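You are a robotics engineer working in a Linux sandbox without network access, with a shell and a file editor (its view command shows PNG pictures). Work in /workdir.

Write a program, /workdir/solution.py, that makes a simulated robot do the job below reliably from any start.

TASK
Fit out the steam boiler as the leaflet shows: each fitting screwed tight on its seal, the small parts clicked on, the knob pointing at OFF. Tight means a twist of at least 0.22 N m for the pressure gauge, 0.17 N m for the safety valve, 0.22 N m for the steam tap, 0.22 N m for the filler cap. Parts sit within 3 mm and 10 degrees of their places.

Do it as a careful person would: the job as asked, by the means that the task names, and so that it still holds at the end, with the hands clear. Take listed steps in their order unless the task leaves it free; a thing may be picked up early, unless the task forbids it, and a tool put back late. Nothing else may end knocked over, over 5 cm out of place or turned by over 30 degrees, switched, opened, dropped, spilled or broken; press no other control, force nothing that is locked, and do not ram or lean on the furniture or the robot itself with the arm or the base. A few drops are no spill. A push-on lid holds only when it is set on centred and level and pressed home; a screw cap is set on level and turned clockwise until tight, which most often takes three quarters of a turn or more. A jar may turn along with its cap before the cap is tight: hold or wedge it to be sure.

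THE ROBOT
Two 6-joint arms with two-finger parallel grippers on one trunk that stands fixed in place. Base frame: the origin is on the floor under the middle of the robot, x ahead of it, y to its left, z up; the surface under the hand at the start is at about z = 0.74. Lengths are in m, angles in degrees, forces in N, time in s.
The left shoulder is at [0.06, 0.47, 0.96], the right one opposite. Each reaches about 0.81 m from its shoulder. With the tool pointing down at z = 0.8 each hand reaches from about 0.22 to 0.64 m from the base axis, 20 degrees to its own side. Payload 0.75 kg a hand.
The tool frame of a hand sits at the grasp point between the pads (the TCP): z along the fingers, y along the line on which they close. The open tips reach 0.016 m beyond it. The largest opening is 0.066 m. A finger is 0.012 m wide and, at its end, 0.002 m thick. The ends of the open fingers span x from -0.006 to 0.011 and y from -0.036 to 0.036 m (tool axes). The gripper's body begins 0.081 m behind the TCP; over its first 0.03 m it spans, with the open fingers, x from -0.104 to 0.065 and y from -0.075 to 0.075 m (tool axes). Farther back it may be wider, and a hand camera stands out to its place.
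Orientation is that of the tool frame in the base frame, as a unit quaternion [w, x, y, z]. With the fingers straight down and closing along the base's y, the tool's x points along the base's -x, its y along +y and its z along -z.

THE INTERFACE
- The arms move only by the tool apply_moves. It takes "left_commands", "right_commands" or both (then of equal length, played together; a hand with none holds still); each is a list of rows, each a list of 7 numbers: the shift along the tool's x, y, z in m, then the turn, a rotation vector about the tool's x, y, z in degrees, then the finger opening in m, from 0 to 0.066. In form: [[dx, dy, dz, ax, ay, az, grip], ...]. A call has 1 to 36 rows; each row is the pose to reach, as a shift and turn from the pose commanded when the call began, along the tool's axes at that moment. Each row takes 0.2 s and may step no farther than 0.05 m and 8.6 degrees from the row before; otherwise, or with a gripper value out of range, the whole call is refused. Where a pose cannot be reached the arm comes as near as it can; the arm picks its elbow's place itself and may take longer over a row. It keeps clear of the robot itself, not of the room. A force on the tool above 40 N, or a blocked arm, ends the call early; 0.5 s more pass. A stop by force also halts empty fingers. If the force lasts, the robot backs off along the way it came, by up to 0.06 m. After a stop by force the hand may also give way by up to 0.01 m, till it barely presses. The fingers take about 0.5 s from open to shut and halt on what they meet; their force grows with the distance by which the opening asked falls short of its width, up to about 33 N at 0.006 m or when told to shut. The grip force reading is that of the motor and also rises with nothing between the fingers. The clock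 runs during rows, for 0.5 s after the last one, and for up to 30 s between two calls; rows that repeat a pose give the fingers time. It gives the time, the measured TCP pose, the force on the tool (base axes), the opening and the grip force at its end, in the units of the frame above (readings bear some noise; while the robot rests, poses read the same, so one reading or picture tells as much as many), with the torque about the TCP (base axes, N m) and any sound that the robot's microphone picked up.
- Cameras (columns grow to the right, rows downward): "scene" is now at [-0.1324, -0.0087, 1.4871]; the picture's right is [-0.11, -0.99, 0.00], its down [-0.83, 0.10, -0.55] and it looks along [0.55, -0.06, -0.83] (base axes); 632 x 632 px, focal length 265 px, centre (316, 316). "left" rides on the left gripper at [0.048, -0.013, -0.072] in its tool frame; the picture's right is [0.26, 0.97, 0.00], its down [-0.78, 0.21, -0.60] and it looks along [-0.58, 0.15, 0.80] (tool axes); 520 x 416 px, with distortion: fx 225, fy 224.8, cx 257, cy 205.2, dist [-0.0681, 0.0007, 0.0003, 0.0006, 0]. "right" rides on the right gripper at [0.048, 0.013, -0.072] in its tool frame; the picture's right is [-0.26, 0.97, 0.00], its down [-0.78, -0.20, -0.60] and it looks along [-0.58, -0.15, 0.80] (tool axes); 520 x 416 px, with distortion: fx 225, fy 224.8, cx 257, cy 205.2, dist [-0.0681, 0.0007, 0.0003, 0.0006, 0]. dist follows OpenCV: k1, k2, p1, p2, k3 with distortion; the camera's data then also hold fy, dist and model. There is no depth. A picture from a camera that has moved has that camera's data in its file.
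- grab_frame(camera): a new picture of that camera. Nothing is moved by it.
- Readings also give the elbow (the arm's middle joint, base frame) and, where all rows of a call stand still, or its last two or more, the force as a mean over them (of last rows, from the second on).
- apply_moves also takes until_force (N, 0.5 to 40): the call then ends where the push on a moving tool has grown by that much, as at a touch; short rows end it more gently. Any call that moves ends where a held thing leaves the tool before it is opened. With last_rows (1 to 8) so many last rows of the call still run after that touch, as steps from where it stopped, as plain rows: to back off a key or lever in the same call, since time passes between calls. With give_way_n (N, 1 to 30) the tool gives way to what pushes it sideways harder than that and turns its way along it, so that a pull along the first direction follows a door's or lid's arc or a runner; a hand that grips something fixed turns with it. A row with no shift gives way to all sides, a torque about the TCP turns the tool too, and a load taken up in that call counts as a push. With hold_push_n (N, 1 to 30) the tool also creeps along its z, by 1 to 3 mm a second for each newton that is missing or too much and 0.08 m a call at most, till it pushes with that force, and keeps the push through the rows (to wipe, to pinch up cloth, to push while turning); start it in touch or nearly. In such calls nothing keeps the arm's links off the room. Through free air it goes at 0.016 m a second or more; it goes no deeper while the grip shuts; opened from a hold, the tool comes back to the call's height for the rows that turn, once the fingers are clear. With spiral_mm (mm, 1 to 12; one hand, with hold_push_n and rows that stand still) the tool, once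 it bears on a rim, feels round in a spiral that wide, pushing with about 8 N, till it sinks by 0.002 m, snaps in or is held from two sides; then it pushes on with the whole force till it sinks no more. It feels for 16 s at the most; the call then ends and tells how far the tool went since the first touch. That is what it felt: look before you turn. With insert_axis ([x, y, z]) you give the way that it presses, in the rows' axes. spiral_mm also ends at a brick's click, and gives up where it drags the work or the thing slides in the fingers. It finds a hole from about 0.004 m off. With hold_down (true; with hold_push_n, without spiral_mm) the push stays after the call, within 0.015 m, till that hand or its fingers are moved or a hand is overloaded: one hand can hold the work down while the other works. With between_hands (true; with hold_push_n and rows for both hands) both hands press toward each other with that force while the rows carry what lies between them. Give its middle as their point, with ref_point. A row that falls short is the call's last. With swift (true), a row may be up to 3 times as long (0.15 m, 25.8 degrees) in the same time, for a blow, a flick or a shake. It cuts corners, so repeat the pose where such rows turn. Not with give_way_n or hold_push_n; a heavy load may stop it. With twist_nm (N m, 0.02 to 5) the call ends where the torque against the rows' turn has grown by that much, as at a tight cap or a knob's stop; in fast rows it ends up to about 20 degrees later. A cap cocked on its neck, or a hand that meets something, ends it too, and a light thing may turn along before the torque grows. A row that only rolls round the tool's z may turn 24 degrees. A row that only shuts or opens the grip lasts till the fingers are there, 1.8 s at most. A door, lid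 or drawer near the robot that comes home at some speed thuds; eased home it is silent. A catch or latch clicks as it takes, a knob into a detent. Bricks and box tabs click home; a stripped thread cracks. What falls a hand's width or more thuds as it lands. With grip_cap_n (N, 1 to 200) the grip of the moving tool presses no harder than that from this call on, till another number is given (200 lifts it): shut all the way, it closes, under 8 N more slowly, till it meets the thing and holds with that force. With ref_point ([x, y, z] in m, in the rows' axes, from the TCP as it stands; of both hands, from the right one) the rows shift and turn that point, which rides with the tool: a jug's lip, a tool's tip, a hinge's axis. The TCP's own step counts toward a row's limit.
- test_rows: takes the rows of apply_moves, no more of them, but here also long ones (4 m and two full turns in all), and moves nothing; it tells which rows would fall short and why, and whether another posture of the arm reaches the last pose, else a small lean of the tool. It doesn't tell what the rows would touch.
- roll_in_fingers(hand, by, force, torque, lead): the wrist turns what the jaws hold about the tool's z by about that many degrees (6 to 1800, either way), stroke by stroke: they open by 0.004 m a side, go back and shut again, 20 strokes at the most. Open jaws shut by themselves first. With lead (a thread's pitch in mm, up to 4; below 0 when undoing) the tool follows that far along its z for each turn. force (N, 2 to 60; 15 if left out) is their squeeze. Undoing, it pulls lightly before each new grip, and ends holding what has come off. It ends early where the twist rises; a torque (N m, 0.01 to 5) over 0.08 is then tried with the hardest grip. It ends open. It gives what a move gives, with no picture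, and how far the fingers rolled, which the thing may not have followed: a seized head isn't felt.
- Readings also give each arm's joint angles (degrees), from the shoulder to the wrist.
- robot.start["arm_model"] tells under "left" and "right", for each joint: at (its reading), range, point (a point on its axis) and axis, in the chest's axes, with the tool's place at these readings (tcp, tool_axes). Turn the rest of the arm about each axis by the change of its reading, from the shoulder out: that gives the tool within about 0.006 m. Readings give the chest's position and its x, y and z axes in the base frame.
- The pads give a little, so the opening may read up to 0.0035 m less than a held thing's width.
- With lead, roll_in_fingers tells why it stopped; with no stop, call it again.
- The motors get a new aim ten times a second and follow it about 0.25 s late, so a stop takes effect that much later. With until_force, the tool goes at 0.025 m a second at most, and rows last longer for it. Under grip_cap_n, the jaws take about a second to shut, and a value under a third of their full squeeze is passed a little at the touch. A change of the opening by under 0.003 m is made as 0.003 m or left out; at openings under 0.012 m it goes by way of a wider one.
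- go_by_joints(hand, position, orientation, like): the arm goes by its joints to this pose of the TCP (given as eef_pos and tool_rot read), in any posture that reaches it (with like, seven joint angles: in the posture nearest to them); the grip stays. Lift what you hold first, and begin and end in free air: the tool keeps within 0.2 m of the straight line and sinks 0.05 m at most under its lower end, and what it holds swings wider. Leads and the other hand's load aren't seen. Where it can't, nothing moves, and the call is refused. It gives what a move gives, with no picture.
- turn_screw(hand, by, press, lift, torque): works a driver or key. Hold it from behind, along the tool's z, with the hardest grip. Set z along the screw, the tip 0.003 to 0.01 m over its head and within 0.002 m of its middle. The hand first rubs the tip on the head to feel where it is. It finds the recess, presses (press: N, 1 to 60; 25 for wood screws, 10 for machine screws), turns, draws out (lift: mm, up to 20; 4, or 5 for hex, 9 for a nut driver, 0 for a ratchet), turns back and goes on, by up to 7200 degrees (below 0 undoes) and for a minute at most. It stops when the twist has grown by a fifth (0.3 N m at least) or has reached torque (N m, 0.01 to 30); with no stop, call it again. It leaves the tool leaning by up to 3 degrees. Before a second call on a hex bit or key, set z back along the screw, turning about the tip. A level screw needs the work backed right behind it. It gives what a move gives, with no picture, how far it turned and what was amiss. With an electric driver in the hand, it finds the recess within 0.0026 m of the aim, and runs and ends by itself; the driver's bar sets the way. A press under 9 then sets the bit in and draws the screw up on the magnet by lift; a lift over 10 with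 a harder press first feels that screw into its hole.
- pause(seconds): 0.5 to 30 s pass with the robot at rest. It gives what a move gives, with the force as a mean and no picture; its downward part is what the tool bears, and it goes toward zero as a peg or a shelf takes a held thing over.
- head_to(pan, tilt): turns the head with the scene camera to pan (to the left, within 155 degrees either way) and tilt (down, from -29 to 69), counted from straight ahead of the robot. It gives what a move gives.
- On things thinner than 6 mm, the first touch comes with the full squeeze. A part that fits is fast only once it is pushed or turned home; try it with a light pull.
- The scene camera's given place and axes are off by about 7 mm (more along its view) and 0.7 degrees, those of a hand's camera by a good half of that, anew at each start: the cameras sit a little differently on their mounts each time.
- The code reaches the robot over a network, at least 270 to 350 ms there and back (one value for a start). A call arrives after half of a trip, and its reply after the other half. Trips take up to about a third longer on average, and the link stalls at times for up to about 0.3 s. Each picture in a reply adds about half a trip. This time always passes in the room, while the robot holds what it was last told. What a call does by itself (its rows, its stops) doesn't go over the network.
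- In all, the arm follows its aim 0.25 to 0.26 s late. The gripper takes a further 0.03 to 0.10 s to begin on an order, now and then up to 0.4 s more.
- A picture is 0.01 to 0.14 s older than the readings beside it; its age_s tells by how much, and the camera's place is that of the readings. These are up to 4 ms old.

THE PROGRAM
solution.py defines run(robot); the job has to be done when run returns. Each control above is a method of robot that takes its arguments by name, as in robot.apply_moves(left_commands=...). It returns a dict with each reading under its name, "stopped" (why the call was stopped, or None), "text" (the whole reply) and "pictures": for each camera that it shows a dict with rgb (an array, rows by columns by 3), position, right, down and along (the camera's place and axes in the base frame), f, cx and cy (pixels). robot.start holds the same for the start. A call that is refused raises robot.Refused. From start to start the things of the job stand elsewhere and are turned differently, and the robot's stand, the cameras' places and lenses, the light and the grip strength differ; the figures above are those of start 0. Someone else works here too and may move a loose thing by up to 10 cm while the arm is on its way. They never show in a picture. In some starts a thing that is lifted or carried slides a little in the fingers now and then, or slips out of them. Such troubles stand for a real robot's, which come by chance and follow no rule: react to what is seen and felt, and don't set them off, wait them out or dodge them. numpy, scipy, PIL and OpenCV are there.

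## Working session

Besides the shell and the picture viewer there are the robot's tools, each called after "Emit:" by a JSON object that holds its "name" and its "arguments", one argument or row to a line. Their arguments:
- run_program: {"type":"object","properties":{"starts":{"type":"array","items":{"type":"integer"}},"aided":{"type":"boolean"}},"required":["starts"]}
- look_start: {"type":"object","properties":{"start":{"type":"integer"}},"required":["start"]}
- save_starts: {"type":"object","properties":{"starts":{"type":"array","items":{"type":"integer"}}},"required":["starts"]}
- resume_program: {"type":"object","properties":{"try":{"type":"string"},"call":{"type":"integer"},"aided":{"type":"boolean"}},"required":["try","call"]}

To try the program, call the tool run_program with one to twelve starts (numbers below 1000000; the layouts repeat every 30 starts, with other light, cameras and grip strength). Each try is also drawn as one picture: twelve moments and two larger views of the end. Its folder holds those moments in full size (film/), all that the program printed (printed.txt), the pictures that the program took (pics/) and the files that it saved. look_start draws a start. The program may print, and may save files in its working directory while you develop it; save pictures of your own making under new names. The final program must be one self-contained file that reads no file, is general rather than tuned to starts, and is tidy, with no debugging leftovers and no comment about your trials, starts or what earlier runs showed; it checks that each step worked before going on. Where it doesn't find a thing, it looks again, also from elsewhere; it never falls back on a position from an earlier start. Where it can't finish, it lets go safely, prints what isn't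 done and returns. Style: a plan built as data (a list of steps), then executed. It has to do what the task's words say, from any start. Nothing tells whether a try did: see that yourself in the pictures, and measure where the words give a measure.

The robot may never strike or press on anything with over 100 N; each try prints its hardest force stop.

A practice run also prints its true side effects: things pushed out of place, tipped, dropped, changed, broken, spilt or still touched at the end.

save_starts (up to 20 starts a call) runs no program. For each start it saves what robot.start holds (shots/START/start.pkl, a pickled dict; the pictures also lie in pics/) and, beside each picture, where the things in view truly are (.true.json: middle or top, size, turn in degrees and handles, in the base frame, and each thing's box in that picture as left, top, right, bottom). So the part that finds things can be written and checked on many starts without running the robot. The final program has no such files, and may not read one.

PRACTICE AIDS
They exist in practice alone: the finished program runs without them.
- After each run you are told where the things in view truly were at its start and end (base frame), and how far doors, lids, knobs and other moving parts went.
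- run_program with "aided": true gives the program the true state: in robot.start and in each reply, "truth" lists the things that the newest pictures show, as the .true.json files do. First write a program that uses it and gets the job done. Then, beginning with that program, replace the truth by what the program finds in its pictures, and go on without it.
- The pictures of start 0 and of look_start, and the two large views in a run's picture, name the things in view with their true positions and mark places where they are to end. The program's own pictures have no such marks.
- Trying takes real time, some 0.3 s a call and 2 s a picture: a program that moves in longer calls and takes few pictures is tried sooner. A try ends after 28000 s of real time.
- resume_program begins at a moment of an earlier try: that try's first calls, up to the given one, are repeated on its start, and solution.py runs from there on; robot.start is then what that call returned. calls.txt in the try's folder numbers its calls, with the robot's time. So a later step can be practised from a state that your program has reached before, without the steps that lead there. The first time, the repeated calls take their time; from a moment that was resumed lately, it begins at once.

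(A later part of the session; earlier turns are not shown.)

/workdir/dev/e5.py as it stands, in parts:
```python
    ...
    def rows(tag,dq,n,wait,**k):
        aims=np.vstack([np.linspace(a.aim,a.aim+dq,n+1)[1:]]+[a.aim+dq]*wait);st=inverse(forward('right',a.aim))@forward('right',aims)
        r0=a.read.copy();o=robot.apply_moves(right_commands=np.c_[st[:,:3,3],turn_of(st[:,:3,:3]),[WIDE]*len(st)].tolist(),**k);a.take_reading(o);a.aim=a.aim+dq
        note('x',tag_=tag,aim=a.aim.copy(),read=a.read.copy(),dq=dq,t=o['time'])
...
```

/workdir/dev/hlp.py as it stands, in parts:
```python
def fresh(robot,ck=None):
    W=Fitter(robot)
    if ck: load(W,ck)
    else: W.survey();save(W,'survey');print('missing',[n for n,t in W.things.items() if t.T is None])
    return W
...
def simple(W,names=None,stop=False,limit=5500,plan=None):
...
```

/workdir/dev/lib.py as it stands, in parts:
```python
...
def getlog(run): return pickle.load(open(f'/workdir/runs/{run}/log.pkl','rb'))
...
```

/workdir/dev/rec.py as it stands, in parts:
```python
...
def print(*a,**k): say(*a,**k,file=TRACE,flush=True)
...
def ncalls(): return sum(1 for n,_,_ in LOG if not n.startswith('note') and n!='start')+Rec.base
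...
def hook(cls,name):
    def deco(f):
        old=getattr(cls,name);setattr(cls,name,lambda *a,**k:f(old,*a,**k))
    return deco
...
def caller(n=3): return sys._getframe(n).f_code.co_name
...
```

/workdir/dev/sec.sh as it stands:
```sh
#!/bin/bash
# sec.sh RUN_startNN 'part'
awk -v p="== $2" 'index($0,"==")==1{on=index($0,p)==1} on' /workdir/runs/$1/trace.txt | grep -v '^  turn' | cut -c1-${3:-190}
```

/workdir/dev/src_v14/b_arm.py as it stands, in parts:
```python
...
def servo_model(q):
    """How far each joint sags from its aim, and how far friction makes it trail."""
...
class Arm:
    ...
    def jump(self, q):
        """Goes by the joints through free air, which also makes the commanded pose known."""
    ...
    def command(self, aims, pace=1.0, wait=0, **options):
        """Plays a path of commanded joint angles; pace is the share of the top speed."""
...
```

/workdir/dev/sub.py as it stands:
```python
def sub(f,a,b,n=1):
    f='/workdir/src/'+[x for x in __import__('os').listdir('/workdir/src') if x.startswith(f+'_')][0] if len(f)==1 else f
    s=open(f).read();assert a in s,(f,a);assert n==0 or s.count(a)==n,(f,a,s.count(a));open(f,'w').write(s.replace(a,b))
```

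```bash
cd /workdir/dev && cat > t200.py <<'E'
from lib import *
LOG=getlog('093_start137');calls=[(n,k,o) for n,k,o in LOG if not n.startswith('note') and n!='start']
for i in list(range(519,553))+list(range(573,593)):
    n,k,o=calls[i-1]
    if n!='apply_moves': print(i,n);continue
    s='left';rows=np.array(k['left_commands'])
    w,x,y,z=o[s+'_tool_rot'];R=Rotation.from_quat([x,y,z,w]).as_matrix()
    ex=[l for l in o['text'].split('\n') if l.strip() and not l.startswith(('left_','right_','chest','head pan','time','left joints allow','right joints allow'))]
    print(i,len(rows),(R@rows[-1,:3]*1e3).round(1),(R@rows[-1,3:6]).round(1),(np.array(o['left_eef_pos'])*1e3).round(1),np.round(o['left_contact_force']),[e[:80] for e in ex])
E
python - < t200.py
```

```text
519 2 [0.9 0.4 0.8] [ 0.2 -0.3 -0.1] [530.1  40.5 887.7] [-9. 11.  4.] []
520 2 [ 0.6  0.2 -3. ] [ 0.3 -0.1 -0.2] [531.3  40.7 886.4] [-2.  2.  4.] []
521 2 [-0.5 -0.  -2.5] [0.1 0.2 0. ] [531.5  40.6 886.4] [ 1. -2.  5.] []
522 2 [-0.7  0.  -2.5] [0.  0.3 0.1] [530.7  41.4 882.3] [ 4. -6.  5.] []
523 2 [ 0.  -0.7 -2.5] [-0.   0.1 -0.2] [530.9  40.5 881.3] [ 2. -4.  6.] []
524 2 [-0.2  0.1 -2.5] [ 0.1  0.1 -0. ] [531.   40.5 880.5] [-16.  22.   2.] []
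525 2 [-0.2  0.1 -2.5] [ 0.1  0.1 -0. ] [531.   40.5 880.4] [-14.  18.   6.] []
526 2 [-0.2  0.1 -2.5] [ 0.1  0.1 -0. ] [531.2  40.2 878.9] [-8. 10.  7.] []
527 2 [-0.4  0.3 -2.5] [0.2 0.2 0. ] [530.7  39.9 876.6] [-12.  17.   5.] []
528 2 [ 0.1  0.6 -2.5] [ 0.3  0.  -0. ] [530.6  39.7 875.7] [-15.  20.   6.] []
529 2 [ 0.1  0.6 -2.6] [ 0.3  0.  -0. ] [530.6  39.6 875.7] [-0. -4. 10.] []
530 2 [ 0.1  0.7 -2.6] [ 0.4  0.  -0. ] [530.6  39.7 875.6] [-2.  2. 11.] []
531 2 [-0.5 -2.5  8.3] [-2.  -0.4  0.5] [530.8  39.1 874.1] [ 11. -18.   9.] []
532 2 [-1.8  1.8 -9. ] [0.3 0.7 0.1] [530.6  39.2 873.9] [  9. -12.  11.] []
533 2 [-1.6  1.8 -7.7] [0.4 0.7 0.1] [530.5  39.2 873.6] [  8. -13.  16.] []
534 2 [-1.6  1.8 -7.7] [0.4 0.7 0.1] [530.6  39.3 873.3] [ 12. -18.  18.] []
535 2 [-1.7  1.8 -7.7] [0.4 0.7 0.1] [530.5  39.3 872.7] [ 15. -21.  21.] []
536 2 [-1.5  1.9 -8. ] [0.4 0.7 0.1] [530.4  39.3 872.2] [ 1. -0. 20.] []
537 2 [-1.5  1.4 -7.9] [0.4 0.7 0.1] [529.7  39.7 869.2] [ 18. -24.  26.] []
538 1 [ 0.7 -0.  -2.9] [-0. -0. -0.] [529.6  39.7 871.7] [-12.  18.   1.] []
539 6 [ 1.1 -8.3 70.2] [-3.9 -5.9 -1.6] [536.7  32.5 915.4] [ 10. -12.  -4.] []
540 2 [-0.  0. -0.] [ 0. -0.  0.] [536.7  32.3 915.5] [-1.  4. -8.] []
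541 11 [-3.2  0.1 63.1] [-1.4 -1.6 -0.3] [535.   30.4 975.6] [ 0.  2. -9.] []
542 2 [0. 0. 0.] [ 0. -0. -0.] [535.7  29.6 981.3] [ 20. -27.   2.] []
543 grab_frame
544 26 [  6.  -18.3  -3.5] [-101.9   28.3  138.5] [537.3  42.3 971.8] [ 20. -20.   3.] []
545 16 [-6.7  1.7 -7.2] [-43.7  51.5  84.7] [545.1  48.8 967.9] [ 23. -18.   1.] []
546 grab_frame
547 2 [-3.3  4.8 -5.8] [1.5 2.2 0.8] [542.2  54.2 963.7] [ 6. -4. -5.] []
548 2 [-1.3  1.3 -5.9] [1.  1.3 0.2] [539.5  55.1 965.2] [-4.  2. -4.] []
549 2 [ 0.5  0.7 -5.9] [0.8 0.9 0.2] [539.9  56.5 968.7] [-14.  10.  -3.] []
550 2 [ 0.3 -0.3 -5.9] [0.6 0.9 0. ] [540.7  56.  967.3] [-22.  14.  -6.] []
551 6 [-8.9 -1.3 69.9] [-4.4 -6.5 -1.7] [ 540.    52.5 1009.7] [ 5. -3. -5.] []
552 13 [-8.9  6.3 60.3] [-1.2 -1.6  0. ] [ 532.5   55.8 1072. ] [-2.  2. -9.] []
573 2 [-0.2 -0.9 -3.5] [ 0.   0.2 -0.1] [539.6  57.1 888.3] [-14.   9.   1.] []
574 2 [-0.1 -1.  -2. ] [-0.3  0.2  0.2] [538.9  56.5 887.2] [-8.  5.  3.] []
575 2 [ 0.6 -0.4 -1.3] [-0.1 -0.   0.1] [538.9  56.5 882.8] [-14.  10.   2.] []
576 2 [ 0.6 -0.5  0.4] [-0.2 -0.1  0.1] [539.4  56.1 883.2] [-20.  15.   0.] []
577 2 [ 0.2 -0.1 -2.5] [0.  0.1 0.1] [539.6  55.7 882.1] [-13.  10.   2.] []
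578 2 [ 0.1  0.2 -2.5] [0.1 0.1 0. ] [540.6  55.1 881.9] [-5.  4.  4.] []
579 2 [-0.8  0.8 -2.5] [ 0.4  0.3 -0.1] [540.4  55.1 881. ] [-3.  1.  5.] []
580 2 [-0.7  0.8 -2.5] [ 0.3  0.2 -0.1] [539.3  56.5 876.1] [-13.   8.   2.] []
581 2 [ 0.4 -0.5 -2.5] [-0.1  0.1  0.1] [538.9  56.5 872.8] [-18.  13.   1.] []
582 2 [ 0.8 -0.5 -2.5] [-0.1 -0.   0.2] [538.9  56.5 872. ] [-20.  15.   3.] []
583 2 [ 0.8 -0.5 -2.5] [-0.1 -0.   0.2] [540.2  55.1 871.8] [-10.   7.   6.] []
584 2 [-0.3  0.7 -2.5] [ 0.3  0.2 -0.1] [540.4  54.8 871.7] [-12.   9.   7.] []
585 10 [ 2.7 -7.8 57.6] [-3.5 -6.1 -2.3] [544.9  49.3 891. ] [ 0. -0. -9.] []
586 3 [-5.7  6.8 11.2] [ 0.6  0.5 -0. ] [540.5  51.8 908.9] [ 22. -16.  -4.] []
587 2 [-1.9  1.4 10.7] [0.6 0.5 0. ] [536.2  55.9 913.8] [-2.  0. -8.] []
588 1 [ 1.4  1.  -2. ] [ 0.6  0.5 -0. ] [537.2  56.1 919.3] [-7.  5. -7.] []
589 1 [ 0.7  1.  -1.8] [ 0.6  0.5 -0. ] [537.8  55.7 923. ] [-11.   7.  -7.] []
590 1 [ 0.4  1.2 -3.5] [ 0.6  0.5 -0. ] [539.5  57.2 927.7] [-17.  11.  -4.] []
591 1 [-1.  -0.1 -2.7] [ 0.6  0.5 -0. ] [538.4  57.5 931.6] [-22.  15.  -3.] []
592 6 [-5.1 -3.9 69.7] [-4.2 -6.2 -1.5] [540.8  51.5 973.6] [-0. -0. -8.] []
```

```bash
cd /workdir/dev && ./sec.sh 093_start135 'green seal' 170 | head -30; echo; ./sec.sh 093_start139 'green seal' 170 | head -14; echo; ./sec.sh 093_start164 'green seal' 170 | head -14
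```

```text
== green seal t324 c156
 pry green seal c156 [0.52, 0.352, 0.764] y-84.0 t0 [0.49, 0.314, 0.754] y-83.0 t0
  pried c187 (array([523., 340., 764.]), 59) [0.52, 0.338, 0.763] y-56.0 t59 [0.489, 0.308, 0.754] y-84.0 t0
 take green seal c187 left hold 2 lean 14 [0.52, 0.338, 0.763] y-56.0 t59
green seal, try 1: the left arm was stopped: stopped in row 2 (left hand): the held thing left the tool; the commanded pose is now the measured one
  set c209 [341. 325. 742.] t0 [0.338, 0.332, 0.742] y-63.0 t0
 take green seal c217 left hold 0 lean 7 [0.338, 0.332, 0.742] y-63.0 t0
  held c231 w6.4 g29 [0.85] [-0.4  0.4  0.7  1.2 -0.2 -0.2] [0.336, 0.331, 0.789] y-65.0 t0
  set c241 [292.  -1. 741.] t0 [0.287, -0.002, 0.742] y158.0 t0
 take green seal c241 right hold 0 lean 7 [0.287, -0.002, 0.742] y158.0 t0
green seal, try 2: the fingers missed the green seal
 take green seal c262 right hold 1 lean 7 [0.287, -0.003, 0.742] y159.0 t0
  held c279 w6.7 g28 [0.89] [-0.3 -0.5 -1.6 -0.6 -0.1  0.1] [0.287, -0.006, 0.789] y159.0 t1
   sight c292 [-0.8 -0.3  2.2 -0.1  0.9] [0.93] [0.494, -0.145, 0.867] y-129.0 t1
   sight c315 [-0.3 -0.4  5.3  0.   1.1] [0.93] [0.496, -0.145, 0.87] y-128.0 t0
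  sink c320 n4 [ 0.1 -0.1  1.7  0.   1. ] w6.4 F14 [0.496, -0.145, 0.865] y-128.0 t0 
  sink c328 n2 [-0.  -0.1  1.5  0.5  0.6] w6.4 F13 [0.495, -0.145, 0.865] y-128.0 t1 
  seat c332 [ 0.5 -1.3 17.2] tilt 42.0 head -53 [0.496, -0.148, 0.86] y-135.0 t43
green seal, try 3: the green seal is not on its stud
 take green seal c342 right hold 3 lean 32 [0.496, -0.148, 0.86] y-135.0 t43
green seal, try 4: the fingers missed the green seal
FAILED green seal

== green seal t381 c205
 pry green seal c205 [0.537, 0.402, 0.764] y-89.0 t0 [0.503, 0.367, 0.754] y-89.0 t0
  pried c232 (array([543., 385., 764.]), 60) [0.535, 0.39, 0.763] y-59.0 t59 [0.501, 0.362, 0.754] y-89.0 t0
 take green seal c232 left hold 2 lean 14 [0.535, 0.39, 0.763] y-59.0 t59
  held c250 w3.3 g19 [0.21, 0.96] [  0.1   0.2   0.7 -18.7   0.7   0.4] [0.534, 0.394, 0.812] y-40.0 t78
green seal, try 1: the left arm was stopped: stopped in row 8 (left hand): the held thing left the tool; the commanded pose is now the measured one
 take green seal c262 left hold 1 lean 54 [0.456, 0.316, 0.762] y-18.0 t135
  held c279 w5.6 g21 [0.88] [-1.7  0.1 -1.4 -3.1  1.9 -2.4] [0.455, 0.314, 0.809] y-21.0 t143
   sight c293 [ 0.9  0.   5.3 -0.3 -0.6] [0.9] [0.496, -0.044, 0.869] y-20.0 t179
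   sight c314 [ 0.6  0.7  3.8 -0.7 -0.4] [0.92] [0.496, -0.043, 0.868] y-19.0 t179
  sink c324 n4 [ 0.2 -0.1  0.4 -0.9 -0.2] w5.2 F18 [0.495, -0.044, 0.863] y-19.0 t179 
  seat c328 [-0.1 -0.2 12.8] tilt 0.4 head 0 [0.495, -0.045, 0.851] y-23.0 t169
  push c357 n13 left -0.1 click 0 r lean 23 [-0.2  0.2] [0.496, -0.044, 0.847] y-23.0 t180
  seat c361 [0.5 0.7 4.5] tilt 1.7 head -2 [0.496, -0.044, 0.847] y-23.0 t180

== green seal t362 c191
 pry green seal c191 [0.549, 0.502, 0.764] y-61.0 t0 [0.535, 0.455, 0.754] y-61.0 t0
  pried c214 (array([546., 492., 764.]), 59) [0.551, 0.489, 0.763] y-42.0 t59 [0.535, 0.45, 0.754] y-62.0 t0
 take green seal c214 left hold 0 lean 44 [0.551, 0.489, 0.763] y-42.0 t59
  held c233 w4.0 g18 [1.02] [ 1.9  0.1  0.1  0.5 -3.8 -0.1] [0.545, 0.493, 0.813] y-45.0 t57
green seal, try 1: the left arm was stopped: stopped in row 8 (left hand): the held thing left the tool; the commanded pose is now the measured one
 take green seal c244 left hold 0 lean 34 [0.609, 0.495, 0.749] y-129.0 t149
green seal, try 2: the fingers missed the green seal
 take green seal c267 left hold 1 lean 34 [0.605, 0.497, 0.751] y-95.0 t142
  held c283 w4.0 g18 [0.93] [ 1.4  0.  -0.6 -2.2 -2.8  1.7] [0.6, 0.496, 0.799] y-89.0 t145
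   sight c297 [ 0.7  0.3  3.6  1.1 -0.4] [0.91] [0.495, 0.006, 0.868] y-143.0 t179
  sink c301 n2 [-0.   0.1  0.4  1.2  0.2] w4.0 F6 [0.495, 0.006, 0.864] y-143.0 t179 
  seat c305 [-0.6 -0.8  4.4] tilt 1.3 head -12 [0.494, 0.004, 0.847] y-133.0 t180
  push c336 n16 left 1.2 click 0 l lean 31 [-1.5  0.8] [0.495, 0.004, 0.847] y-135.0 t180
```

```bash
cd /workdir && cat src/f_things.py src/i_grasps.py
```

```text
# ---------------------------------------------------------------------------- the things of the job
# Sizes are in mm. A part's frame lies at its lower end, z along its axis; the boiler's on its top face.

BOILER_HEIGHT = 0.100
BOILER_TINT = 1.1  # red over blue
STUDS = {'GAUGE': (100, 13.6, 4.8, 2.2), 'SAFETY': (0, 15.15, 6.45, 3.75), 'STEAM': (-100, 16.85, 8.2, 5.4)}
SITES = {'WATER': (-36, 100), 'OUTLET': (-36, -105), 'red post': (-10, 30), 'green post': (-56, 30),
         'knob pin': (-39, -35), **{name: (56, stud[0]) for name, stud in STUDS.items()}}


def boiler_marks():
    solids = []
    for y, hexagon, radius, bore in STUDS.values():
        solids += [drum(BRASS, hexagon, 0, 4.6, at=(56, y), sides=6), drum(BRASS, radius, 4.6, 22.8, 0.65, at=(56, y)),
                   drum(HOLE, bore, 22.8, 22.85, at=(56, y), sides=14)]
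    for site, colour, disc, radius in (('red post', RED, 11.9, 4.7), ('green post', GREEN, 13.4, 6.3)):
        solids += [drum(colour, disc, 0, 0.3, at=SITES[site]), drum(WHITE, radius, 0.3, 8.6, 0.65, at=SITES[site])]
    water, outlet = {'at': SITES['WATER'], 'sides': 32}, {'at': SITES['OUTLET']}
    return solids + [drum(BRASS, 25.9, 0, 4.6, **water), drum(BRASS, 19.25, 4.6, 30.8, 0.65, **water),
                     drum(BLACK, 14.15, 30.8, 30.85, **water), drum(STEEL, 2.85, 0, 11.8, 0.65, at=SITES['knob pin']),
                     drum(STEEL, 10.9, 0, 20, **outlet), drum(HOLE, 5.05, 20, 20.05, **outlet)]


BOILER_BOX = loft(GREY, ((-88, 98), (-145.6, 145.6), -86), ((-88, 98), (-145.6, 145.6), -3.4),
                  ((-84.6, 94.6), (-142.2, 142.2), 0))
BOILER_CASE = Shape(BOILER_BOX)
BOILER_MARKS = Shape(*boiler_marks())
BOILER = Shape(BOILER_BOX, *BOILER_MARKS.solids)
BOILER_FOOT = Shape(block(BLACK, (-91, 101), (-149, 149), (-100, -74)), block(GREY, (-7, 17), (-172, 172), (-100, -94)))
BOILER_BULKS = [slab((-88, 98), (-146, 146), (-100, 0)), slab((-91, 101), (-149, 149), (-100, -74)),
                slab((-7, 17), (-172, 172), (-100, -93)),
                post(26, 0, 4.6, SITES['WATER']), post(19.3, 0, 31, SITES['WATER']), post(11, 0, 20, SITES['OUTLET']),
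                post(4.7, 0, 8.6, SITES['red post']), post(6.3, 0, 8.6, SITES['green post']),
                post(2.9, 0, 12, SITES['knob pin'])]
for y_, hexagon_, radius_, _ in STUDS.values():
    BOILER_BULKS += [post(hexagon_, 0, 4.6, (56, y_)), post(radius_, 0, 23, (56, y_))]

LEAFLET = Shape(block(WHITE, (0, 3), (-210, 210), (0, 306)).moved(rot('y', 30)))
LEAFLET_FOOT = Shape(block(GREY, (4, 193), (-210, 210), (0, 3)))
LEAFLET_BULK = slab((-4, 40), (-220, 220), (0, 315)).moved(rot('y', 30))
TABLE_TOP = slab((-212, 400), (-650, 650), (-200, 100))
BOILER_TOP = slab((-85, 95), (-142, 142), (-100, 200))
OFF_TABLE = Shape(block(GREY, (-3000, -212), (-3000, 3000), (-110, -100)),
                  *(block(GREY, (-212, 3000), (650 * s, 3000 * s), (-110, -100)) for s in (1, -1)))
ROOM_BULKS = [slab((-300, 190), (-900, 900), (700, 850))] + [post(100, 740, 1020, (60, y)) for y in (-470, 470)]

FINGER = [Shape(loft(BLACK, ((-26.4, 23.35), (7.13 * s, 32.9 * s), -55), ((-0.65, 9.17), (0, 1.93 * s), 16)))
          for s in (1, -1)]
KNUCKLE = [Shape(drum(BLACK, 13, 7.5 * s, 31 * s, sides=16, frame=shift(0.0166, 0, -0.0511) @ rot('x', -90)),
                 block(BLACK, (-25, 28), (7.5 * s, 32 * s), (-85, -55))) for s in (1, -1)]


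AZIMUTHS = np.arange(0, 360, 15)
LEANS = np.arange(-142.5, 143, 7.5)
HALF_TIP = 4.9


class Hold:
    """A way to put the fingertips on a thing: how low on its axis they come (how high, from its lower end), how
    wide it is between them, how far past the axis they reach, by how much their line may be off the thing's y,
    and how far beside the axis they meet. With no depth, their lowest corners stand on the thing. A loose hold
    shuts only to that width. One that is rolled onto a ring's faces sets it down on its far edge, to fall flat."""

    def __init__(self, low, width, depth=5.5, skew=90, aside=0, roll=0, leans=(0, 135), loose=False, high=99):
        self.width, self.loose, self.aside, self.roll = width * MM, loose, aside, roll
        sine, cosine = np.sin(np.radians(LEANS)), np.cos(np.radians(LEANS))
        dip = depth * np.abs(cosine) + HALF_TIP * np.abs(sine) * (depth > 0)
        self.points = TIP + np.c_[HALF_TIP * np.sign(LEANS) * (depth == 0), 0 * sine, 0 * sine - depth] * MM
        heights = np.where(np.abs(LEANS) > 90, np.minimum(low + dip, high - dip), low + dip)
        self.tools = shift(z=heights[:, None] * MM) @ rot('z', AZIMUTHS) @ shift(y=aside * MM) \
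            @ (rot('x', -roll) @ rot('y', 180 - LEANS) @ shift(*-self.points.T))[:, None]
        self.fits = (np.abs(LEANS) == np.clip(np.abs(LEANS), *leans))[:, None] & (np.abs(wrap(AZIMUTHS, 180)) <= skew)
        self.any_spin, self.widest = skew == 90, 0.015 if roll else 2 * (abs(aside) - 1.5) * MM if aside else WIDE
        edge = shift(y=-aside * MM)
        drop = edge @ rot('x', roll / 2) @ inverse(edge) if roll else shift(z=max(0, 1 - low) * MM)
        self.drops = rot('z', AZIMUTHS) @ drop @ rot('z', -AZIMUTHS)

    def opening(self, play):
        return min(self.widest, self.width + 2 * play)


class Thing:
    """Something on the table: how it looks, the room it takes, and how a hand may take it."""

    def __init__(self, name, colour, solids, bulks, tilts=(0,), period=0, holds=(), squeeze=30, spanner=None):
        self.name, self.colour, self.shape, self.bulks, self.holds = name, colour, Shape(*solids), bulks, holds
        self.tilts = tilts            # of its axis, in the poses in which it can rest; the usual one first
        self.habit = 0.1              # how much better a fit has to be to make an unusual tilt believed
        self.period = period          # its look repeats after this turn about its axis; 0 if it is round
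        self.squeeze = squeeze        # N, with which it is carried
        self.spanner = spanner        # the hold with which it is pulled tight, if its first one would slip
        self.whole = self.shape       # what it looks like with all that it carries at the start
        self.middle = self.patch(colour)
        self.clues = {colour: None}   # colours that give it away, each with the part to look for if not the whole
        if colour == PALE:            # a dial may face away, and then its foot shows
            self.clues[BRASS] = Shape(*(solid for solid in solids if solid.material != PALE))
        self.radius, _, self.height = self.shape.corners.max(0)
        self.is_ring = name in PEG_SEATS
        self.haunts, self.expected = [], []  # the poses in which it is looked for first: on its site, and where it was
        self.T, self.fitted, self.jammed, self.clicked = None, False, False, False
        self.misses, self.turned = 0, 0
        self.trying, self.failed = [], []  # the grasp in use, and those with which something went wrong
        self.tried_at = []                 # where it has not come up since it was last held or shoved
        if not self.is_ring:
            for hold in holds:
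                gaps = clearance(shift(z=2) @ hold.tools, hand_balls(hold.opening(0.002)),
                                 [bulk.moved(shift(z=2)) for bulk in bulks])
                hold.fits &= gaps.reshape(hold.fits.shape) > 0

    def patch(self, colour):
        """The point on its axis round which it has this colour."""
        return UP * self.shape.skin[0][self.shape.skin[2] == colour, 2].mean()

    @property
    def centre(self):
        return apply(self.T, self.middle)

    def resting(self, tilt, x, y, floor):
        """Its pose when it rests at that tilt with its middle over x, y."""
        T = max(rot('y', tilt) @ rot('z', np.arange(0, 360, 30)) @ pose(-self.middle), key=self.lowest)
        return shift(x, y, floor - self.lowest(T)) @ T

    def surface(self, T):
        """Points on its outside at pose T, as balls of no size."""
        points = np.vstack([bulk.moved(T).surface() for bulk in self.bulks])
        return np.c_[points, np.zeros(len(points))]

    def lowest(self, T):
        return apply(T, self.shape.corners)[:, 2].min()


def seal(name, colour, inner, outer):
    """A small ring is cradled between the fingertips, a large one taken by its wall; one that leans, by its faces."""
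    if inner < 8:
        holds = [Hold(low, 2 * outer - 2.1, depth, leans=(0, 55), loose=True) for low, depth in ((-4, 6), (0.2, 3))]
    else:
        holds = [Hold(1.4, 6.5, 3, aside=s * (outer - 3.5), leans=(0, 55)) for s in (1, -1)]
    holds += [Hold(0.5, 5, 1.5, aside=s * (outer - 3), roll=s * 72, leans=(0, 0)) for s in (1, -1)]
    return Thing(name, colour, washer(colour, inner, outer, 4), [post(outer, 0, 4)], holds=holds, squeeze=20)


def lens(name, colour, radius):
    return Thing(name, colour, [drum(colour, radius - 0.2, 0, 17, 1.5)], [post(radius, 0, 17)], (0, 90, 180),
                 holds=[Hold(6, 2 * radius, high=15)])


SEAL_PEGS = {'black seal': ((-35, -35), 18.2), 'green seal': ((35, -35), 7.7), 'blue seal': ((35, 40), 4.0),
             'red seal': ((-35, 40), 5.7)}
PEG_SEAT = 0.022
PEG_SEATS = {name: shift(x * MM, y * MM, PEG_SEAT) for name, ((x, y), _) in SEAL_PEGS.items()}
FITTING_PEGS = [((40, 38), 18), ((-39, 39), 7.5), ((-39, -45), 4.5), ((40, -45), 6)]
RAKES = ('safety valve', 'steam tap')  # their last hold is the one for raking
SPOUT = shift(z=0.03) @ rot('y', 90)


def laden(board, rings):
    return Shape(*board.shape.solids, *(solid.moved(PEG_SEATS[ring.name]) for ring in rings for solid in ring.shape.solids))


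def make_things():
    """Everything that lies about, in the order in which it is best looked for."""
    board = block(WOOD, (-80, 80), (-80, 80), (0, 10))
    pegs = [solid for at, radius in SEAL_PEGS.values()
            for solid in (drum(WOOD, radius + 3.7, 10, 22, at=at), drum(WOOD, radius, 22, 27.6, at=at))]
    lobes = [drum(RED, 6.4, 0, 16, at=rot('z', a)[:2, 0] * 13.6, sides=14) for a in range(0, 360, 60)]
    things = [
        Thing('seal board', WOOD, [board] + pegs, [slab((-80, 80), (-80, 80), (0, 10))]
              + [bulk for at, radius in SEAL_PEGS.values()
                 for bulk in (post(radius + 3.7, 10, 22, at), post(radius, 22, 27.6, at))], period=360),
        Thing('fitting board', WOOD, [board] + [drum(VAGUE, radius, 10, 20, at=at) for at, radius in FITTING_PEGS],
              [slab((-80, 80), (-80, 80), (0, 10))] + [post(radius, 10, 20, at) for at, radius in FITTING_PEGS],
              period=360),
        Thing('stopper stand', WOOD, [drum(WOOD, 22, 0, 20), drum(HOLE, 5, 20, 20.05)], [post(22, 0, 20)]),
        seal('black seal', BLACK, 19.8, 25.8), seal('green seal', GREEN, 9.05, 15.05),
        seal('red seal', RED, 7.25, 13.35), seal('blue seal', BLUE, 5.55, 11.75),
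        Thing('filler cap', BLACK, [drum(BLACK, 25, 0, 46, 0.8, sides=32)], [post(25, 0, 46)], (0, 90, 180),
              holds=[Hold(30, 49.6, 7, high=34)]),
        Thing('pressure gauge', PALE,
              [drum(BRASS, 11.5, 0, 22, sides=6, phase=30), drum(BRASS, 6.5, 22, 27.5),
               drum(VAGUE, 24.75, 27.5, 45, 1.6, sides=32), drum(PALE, 22.4, 45, 45.05, sides=32)],
              [post(11.5, 0, 27.5), post(24.8, 27.5, 45)], (0, 63, 90, 180), 60, [Hold(31, 49.5, high=43)]),
        Thing('strainer', STEEL,
              [drum(VAGUE, 12.5, 0, 22), drum(STEEL, 18, 22, 24, sides=32), block(VAGUE, (-7, 7), (-2.5, 2.5), (24, 38))],
              [post(12.5, 0, 22), post(18, 22, 24), slab((-7, 7), (-2.5, 2.5), (24, 38))], (0, 80), 180,
              [Hold(27.5, 5, 4.5, 0), Hold(6, 25, leans=(80, 135))]),
        Thing('red handwheel', RED, [drum(RED, 20, 0, 16, sides=6)] + lobes, [post(19, 0, 16)], (0, 90, 180), 60,
              [Hold(4, 38, high=14)]),
        Thing('safety valve', BRASS,
              [drum(BRASS, 13, 0, 18, sides=6, phase=30), drum(BRASS, 10.45, 18, 30.1),
               lathe(BRASS, [(12.5, 30.1), (12.5, 53.8), (6.3, 57)]), drum(RED, 3, 57, 62, sides=14),
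               drum(RED, 6.55, 62, 66), drum(HOLE, 6.8, -0.05, 0)],
              [post(12.7, 0, 54), post(6.6, 54, 66)], (89, 0), 60,
              [Hold(40, 25), Hold(31, 25), Hold(1, 27, leans=(135, 150), high=11)], spanner=Hold(5, 27)),
        Thing('steam tap', BRASS,
              [drum(BRASS, 14.75, 0, 18, sides=6, phase=30), drum(BRASS, 12.15, 18, 45.9, 0.65),
               drum(STEEL, 2.8, 45.9, 57.5, 0.7, sides=14), drum(HOLE, 8.4, -0.05, 0),
               lathe(BRASS, [(5.1, 10), (5.2, 20), (4, 25.8)], sides=14, frame=SPOUT)],
              [post(14.5, 0, 18), post(12.2, 18, 46), post(3, 46, 58), post(5.5, 0, 26).moved(SPOUT)], (95, 0), 360,
              [Hold(37.5, 24.3), Hold(1, 30, leans=(135, 150), high=11)], spanner=Hold(5, 30.5, skew=15)),
        Thing('heat knob', BLACK,
              [drum(BLACK, 16.4, 0, 20, 0.9), block(WHITE, (0.8, 15.1), (-2.15, 2.15), (20, 20.1))],
              [post(16.4, 0, 20)], (0, 90, 180), 360, [Hold(7, 32.8, high=17)]),
        Thing('blue stopper', BLUE, [lathe(STEEL, [(3.2, 0), (4.2, 1), (4.2, 16.2)]), drum(BLUE, 10, 16.2, 36, 0.7)],
              [post(4.2, 0, 16), post(10, 16, 36)], (91, 180), holds=[Hold(23, 20, high=33)]),
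        lens('green lens', GREEN, 10), lens('red lens', RED, 8.5)]
    things = {thing.name: thing for thing in things}
    things['seal board'].whole = laden(things['seal board'], [things[name] for name in PEG_SEATS])
    return things


# ---------------------------------------------------------------------------- choosing how to take a thing

HOVER = 0.04
DESCENT = list(shift(z=np.array([0, 0.015, HOVER])))
REGRASP_COST = 2.0
TAKEABLE = 4.0
SHOVE, LOW_SHOVE = 0.035, 0.009
PRYING = 0.036
ATTITUDES = np.random.default_rng(0).uniform((0, -55, 0), (68, 55, 360), (600, 3))
Grasp = namedtuple('Grasp', 'arm hold tool point index')
Pusher = namedtuple('Pusher', 'arm width end load')
Shove = namedtuple('Shove', 'cost pusher tool way', defaults=[None] * 3)


def awkwardness(arm, tools, width, bulks, moves=DESCENT):
    """The cost of each tool pose, with these moves from it; infinite where there is no reach or no room."""
    cost = (angle_between(tools[:, :3, 2], -UP) / 60) ** 2
    cost[cost > 1.4] = np.inf
    spare, room = np.full(len(tools), 99.0), np.full(len(tools), 1.0)
    q = arm.joints_for(tools)
    cost += ramp(q[:, 2], 70, 40) ** 2 + ramp(q[:, 4], 35, 15) ** 2
    for move in moves:
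        open_ = np.isfinite(cost)
        spare[open_] = np.minimum(spare[open_], slack(arm.joints_for(move @ tools[open_])))
        cost[spare < 0] = np.inf
    for move in moves:
        open_ = np.isfinite(cost)
        if open_.any():
            room[open_] = np.minimum(room[open_], clearance(move @ tools[open_], hand_balls(width), bulks))
        cost[room < 1.5 * MM] = np.inf
    return cost + ramp(spare, 16, 0) ** 2 + 2 * ramp(room, 9 * MM, 0) ** 2


def pusher(arm, rake=None, in_hand=None):
    """A hand's shut fingertips, or the top end of a part that it holds by the foot."""
    if rake is None:
        return Pusher(arm, 0, TIP - 4 * MM * UP, hand_balls(0)[:12])
    return Pusher(arm, rake.holds[-1].width, apply(in_hand, (rake.height - 3 * MM) * UP), rake.surface(in_hand)[24::2])


class Planner(Mover):
    """Chooses the arm, the grasp, and any shove or stop on the table by which a thing gets to its place."""

    def grasp_costs(self, holds, T, bulks, play=0.005, dropping=False):
        """The cost of each grasp on a thing at pose T, by arm, hold, lean and azimuth."""
        costs = np.full((2, len(holds), len(LEANS), len(AZIMUTHS)), np.inf, np.float32)
        for i, arm in enumerate(self.arms.values()):
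            for j, hold in enumerate(holds):
                tools = (T @ hold.drops if dropping else T) @ hold.tools[hold.fits.any(1)]
                costs[i, j, hold.fits.any(1)] = awkwardness(arm, tools.reshape(-1, 4, 4), hold.opening(play),
                                                            bulks).reshape(tools.shape[:2]) + 0.3 * j * (not hold.aside)
                costs[i, j] += 0.8 * hold.loose * ramp(np.abs(LEANS[:, None] + 15), 15, 35)  # the camera should face it
        return costs

    def grasp_at(self, holds, index):
        side, kind, lean, azimuth = index
        hold = holds[kind]
        return Grasp(self.arms[SIDES[side]], hold, hold.tools[lean, azimuth], hold.points[lean], tuple(index))

    def best_grasp(self, hold, T, bulks, across):
        """The easiest grasp without play; its fingers close square to a level direction, if one is given."""
        costs = self.grasp_costs([hold], T, bulks, 0) + 5 * ((T @ hold.tools)[..., :3, 1] @ across) ** 2
        if np.isinf(costs.min()):
            raise Trouble('there is no room for a hand')
        return self.grasp_at([hold], np.unravel_index(costs.argmin(), costs.shape))

    def by_spin(self, thing, T, spins, bulks, dropping=False):
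        """The poses that T gives at these steps of spin, and what each grasp costs there."""
        costs = self.grasp_costs(thing.holds, T, bulks, 0.004, dropping)
        return [(T @ rot('z', AZIMUTHS[k]), np.roll(costs, -k, -1)) for k in spins]

    def free_spots(self, thing, bulks):
        """Free places on the table: one between the arms and one in front of each."""
        points = np.c_[GRID[8::3, ::3].reshape(-1, 2), np.full(GRID[8::3, ::3].size // 2, TABLE + 0.01)]
        inland = -TABLE_TOP.moved(self.boiler).distance(points) - 0.015
        room = np.min([inland] + [bulk.distance(points) for bulk in bulks], 0) - thing.shape.radius
        crowding = np.where(room > 0.006, 0.08 * ramp(room, 0.05, 0), np.inf)
        far = [norm(points - SHOULDER[side], axis=1) for side in SIDES]
        wishes = [np.maximum(*far)] + [norm(points[:, :2] - (0.42, 0.33 * SIGN[side]), axis=1) / 3 for side in SIDES]
        return [points[np.argmin(wish + crowding), :2] for wish in wishes]

    def stops(self, thing, bulks, dropping, tilts=None):
        """The poses in which the thing could be set down on its way, with the grasps' costs."""
        found = []
        for x, y in self.free_spots(thing, bulks):
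            for tilt in tilts or thing.tilts:
                T = thing.resting(tilt, 0, 0, TABLE)
                spins = [k for k, spin in enumerate(AZIMUTHS) if thing.lowest(T @ rot('z', spin)) > TABLE - 2 * MM]
                for yaw in [0] if tilt == 0 else range(0, 360 * (tilt < 160), 30):
                    found += self.by_spin(thing, shift(x, y) @ rot('z', yaw) @ T, spins, bulks, dropping)
        return found

    def taking_costs(self, thing, T, bulks):
        """The costs of the grasps that fit. A rising hand strays along its reach, so rings are best pinched across it;
        a tilted one is best taken at its top."""
        costs = np.where([hold.fits for hold in thing.holds], self.grasp_costs(thing.holds, T, bulks), np.inf)
        for j, hold in enumerate(thing.holds):
            for i, side in enumerate(SIDES * hold.loose):
                costs[i, j] += ((T @ hold.tools)[..., :3, 1] @ unit(T[:3, 3] - SHOULDER[side])) ** 2 \
                    + 20 * ramp(tilt_of(T), 22, 40)
            if hold.aside:
                heights = apply(T @ rot('z', AZIMUTHS), (0, hold.aside * MM, 0))[:, 2]
                costs[:, j] += np.inf if on_peg(thing, T, 15) else 2.5 * ramp(heights.max() - heights, 0, 6 * MM)
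        return costs

    def plan_transfer(self, thing, goals, bulks):
        """The first carry of the cheapest way to one of the goals: its cost, the grasp, the pose to set the
        thing at, and whether that is a goal."""
        taking = self.taking_costs(thing, thing.T, bulks)
        own = np.where([[hold.fits for hold in thing.holds]] * 2, 0, np.inf).astype(np.float32)
        for side, kind, lean, _ in thing.failed:
            own[side, kind, max(lean - 1, 0):lean + 2] += 1.2
        places, onward = goals, 2 * np.array([cost for _, cost in goals]) + own
        if (taking + onward).min() > REGRASP_COST + 1:
            stops = self.stops(thing, bulks, False)
            places, retaking = goals + stops, np.array([cost for _, cost in stops]) + own
            setting = np.array([cost for _, cost in self.stops(thing, bulks, True)]) + own \
                if thing.is_ring else retaking
            for _ in range(2):
                rest = (retaking + onward.min(0)).min((1, 2, 3, 4), keepdims=True)
                onward = np.vstack([onward[:len(goals)], setting + rest + REGRASP_COST])
        total = taking + onward
        place, *index = np.unravel_index(total.argmin(), total.shape)
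        return total.min(), self.grasp_at(thing.holds, index), places[place][0], place < len(goals)

    def plan_pry(self, ring, under, bulks):
        """The arm, its fingertip, and the tool poses that take this tip that far under the ring's edge, up and across
        the peg, in a level frame whose y points to that edge."""
        frames, options = shift(*ring.T[:2, 3], TABLE + PEG_SEAT) @ rot('z', AZIMUTHS), []
        after = [min(self.taking_costs(ring, T, bulks).min(), 9) for T in frames @ leaning(ring)]
        path = shift(0, ring.radius - np.array([-4 * MM, under, under + 6 * MM, under + 0.014]),
                     np.array([-4.5, -4.5, 6.5, 11]) * MM)
        for arm in self.arms.values():
            for s in (1, -1):
                tip = TIP + [0, s * PRYING / 2, 0]
                tools = path @ rot('x', 135) @ rot('z', 90 + 90 * s) @ pose(-tip)
                costs = np.maximum(*(awkwardness(arm, frames @ tools[i], PRYING, bulks) for i in (0, -1))) \
                    + after + frames[:, :3, 1] @ (10 * ring.T[:3, 2] - 2500 * norm(self.dragged) * self.dragged)
                options.append((costs.min(), arm, tip, tools, frames[costs.argmin()]))
        cost, *best = min(options, key=lambda option: option[0])
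        if np.isinf(cost):
            raise Trouble(f'no hand can get under the {ring.name}')
        return best

    def escapes(self, thing, bulks):
        """The straight ways along which a thing could slide to where it can be taken: cost, direction and length.
        Those that lead close by something cost more."""
        points, found = thing.surface(above(thing.T, 3 * MM))[:, :3], []
        edge = (BOILER_TOP if thing.centre[2] > self.boiler[2, 3] else TABLE_TOP).moved(self.boiler)
        least = min(0, *(bulk.distance(points).min() for bulk in bulks)) - MM
        brink = max(-0.015, edge.distance(points).max())
        for way in rot('z', AZIMUTHS)[:, :3, 0]:
            cost = 0
            for length in np.arange(0.02, 0.2, 0.02):
                swept = points + way * np.array([length, length - 0.01])[:, None, None]
                room = min(bulk.distance(swept).min() for bulk in bulks)
                if room < least or edge.distance(swept).max() > brink:
                    break
                cost += 0.5 + 0.4 * ramp(room, 0.025, 0)
                taking = self.taking_costs(thing, pose(way * length) @ thing.T, bulks).min()
                if taking < TAKEABLE - 0.4:
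                    found.append((cost + taking / 2, way, length))
                    break
        return sorted(found, key=lambda escape: escape[0])

    def shove_at(self, pusher, thing, T, way, bulks):
        """The easiest shove along a way for a thing at pose T: low down and with room to spare, if that can be.
        It is sought over the hand's attitude, and the pusher's height and its distance from the thing."""
        arm, own, foot = pusher.arm, [bulk.moved(T) for bulk in thing.bulks], apply(T, thing.shape.centre)
        foot[2] = thing.lowest(T)
        behind, height = np.mgrid[:60, :70].reshape(2, -1, 1) * MM
        inside = np.min([bulk.distance(foot - behind * way + height * UP) for bulk in own], 0) < 0
        flank = behind[inside].max(initial=0)
        highest = height[inside & (behind[:, 0] > flank - 1.5 * MM)].max(initial=LOW_SHOVE + 3 * MM) - 3 * MM
        balls = np.vstack([pusher.load, hand_balls(pusher.width)])

        def judged(x):
            gap_, rise = np.clip(x[:, 3:], (0.01, LOW_SHOVE), (0.025, highest)).T
            tools = from_above(arm.side, foot - np.outer(flank + gap_, way) + np.outer(rise, UP), *x.T[:3]) @ pose(-pusher.end)
            room = (slack(arm.joints_for(tools)) + 1) * 2 * MM
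            for move, obstacles, less in ((0 * UP, bulks, MM), (way * SHOVE * 0.7, bulks, 0), (0 * UP, own, 4 * MM),
                                          (0.015 * UP, own, 4 * MM)):
                open_ = room > -0.012
                room[open_] = np.minimum(room[open_], clearance(pose(move) @ tools[open_], balls, obstacles, 0.012) - less)
            cost = (x[:, 0] / 70) ** 2 + 70 * (rise - LOW_SHOVE) + 30 * gap_ + 2 * ramp(room, 8 * MM, 0) ** 2
            return cost + np.maximum(-room, 0) / MM, room, tools

        seeds = np.c_[ATTITUDES, np.full(len(ATTITUDES), 0.013), np.resize([LOW_SHOVE, highest, highest], len(ATTITUDES))]
        costs, room, _ = judged(seeds)
        if room.max() > -0.009:
            x, _ = search(lambda x: -judged(x)[0], np.diag([5, 8, 12, 0.003, 0.005]) ** 2, seeds[np.argsort(costs)[:12]], 5)
            (cost,), (room,), (tool,) = judged(x[None])
            if room > -3 * MM:
                return Shove(cost, pusher, tool, way)
        return Shove(np.inf)

    def plan_shove(self, pushers, thing, escapes, bulks):
        """The first shove along the cheapest escape that one of these pushers can see through."""
        best = Shove(np.inf)
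        for (cost, way, length), pusher_ in product(escapes, pushers):
            if cost + 0.5 < best.cost:
                first = last = self.shove_at(pusher_, thing, thing.T, way, bulks)
                if cost + first.cost / 2 < best.cost and length > 0.05:
                    last = self.shove_at(pusher_, thing, pose(way * (length - 0.025)) @ thing.T, way, bulks)
                best = min(best, first._replace(cost=cost + max(first.cost, last.cost) / 2), key=lambda shove: shove.cost)
        return best

    def rake_costs(self, rake, thing, escapes, bulks):
        """For each grasp on the rake, the cost of shoving the thing clear with it; the straighter it is held the better."""
        hold, costs = rake.holds[-1], np.full((2, len(rake.holds), len(LEANS), len(AZIMUTHS)), np.inf, np.float32)
        for (i, arm), (lean, next_lean) in product(enumerate(self.arms.values()), ((0, 1), (-1, -2))):
            cost = self.plan_shove([pusher(arm, rake, inverse(hold.tools[lean, 0]))], thing, escapes, bulks).cost
            costs[i, -1, lean], costs[i, -1, next_lean] = cost, cost + 0.4
        return costs - min(costs.min(), 99)
```

```bash
cd /workdir/dev && python - <<'E'
from sub import sub
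sub('b','''            if self.cradling and 'left the tool' in self.stop:  # a cradled ring rattles between the pads
''','''            if self.held is not None and self.grip > 0 and 'left the tool' in self.stop:  # a lightly held ring rattles
''')
sub('b','''        self.command([self.read - servo_model(self.q)[0]], pace=0.3)

''','''        self.command([self.read - servo_model(self.q)[0]], pace=0.3)
        self.check_aim()

    def check_aim(self):
        """An arm that bears on nothing is close to its aim, unless an overload has reset that without a word."""
        sag, friction = servo_model(self.q)
        if np.any(np.abs(self.read - sag - self.aim)[:3] > np.abs(friction[:3]) + 1.2):
            self.aim, self.in_step = self.read - sag, False

''')
sub('h','''        if not arm.in_step:
            arm.jump(arm.q)
        for margin''','''        arm.check_aim()
        if not arm.in_step:
            arm.jump(arm.q)
        for margin''')
E
cat >> hlp.py <<'E'
@hook(Arm,'check_aim')
def _(old,arm):
    a=arm.aim;old(arm)
    if arm.aim is not a: print('   aim lost c%d'%ncalls(),caller(),(arm.aim-a).round(1))
E
grep -n "aim" ../src/h_moves.py ../src/g_world.py | head; cat > e27.py <<'E'
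def main(robot):
    simple(fresh(robot),limit=7000)
E
cd .. && ./mk.sh e27.py
```

```text
../src/h_moves.py:25:        arm.check_aim()
../src/g_world.py:333:                best = max(best, (merit, self.grounded(thing, found, T)), key=lambda claim: claim[0])
../src/g_world.py:353:    def claim(self, thing, backdrops):
../src/g_world.py:366:            claims = {}
../src/g_world.py:368:                if len(claims) < len(group):
../src/g_world.py:370:                    claims.update({thing: self.claim(thing, backdrops) for thing in group if thing not in claims})
../src/g_world.py:371:                winner = max(group, key=lambda thing: claims[thing][0])
../src/g_world.py:372:                if claims[winner][0] < LIKELY:
../src/g_world.py:374:                winner.T = claims.pop(winner)[1]
../src/g_world.py:376:                claims = {thing: (merit, T) for thing, (merit, T) in claims.items() if T is None or norm(
```

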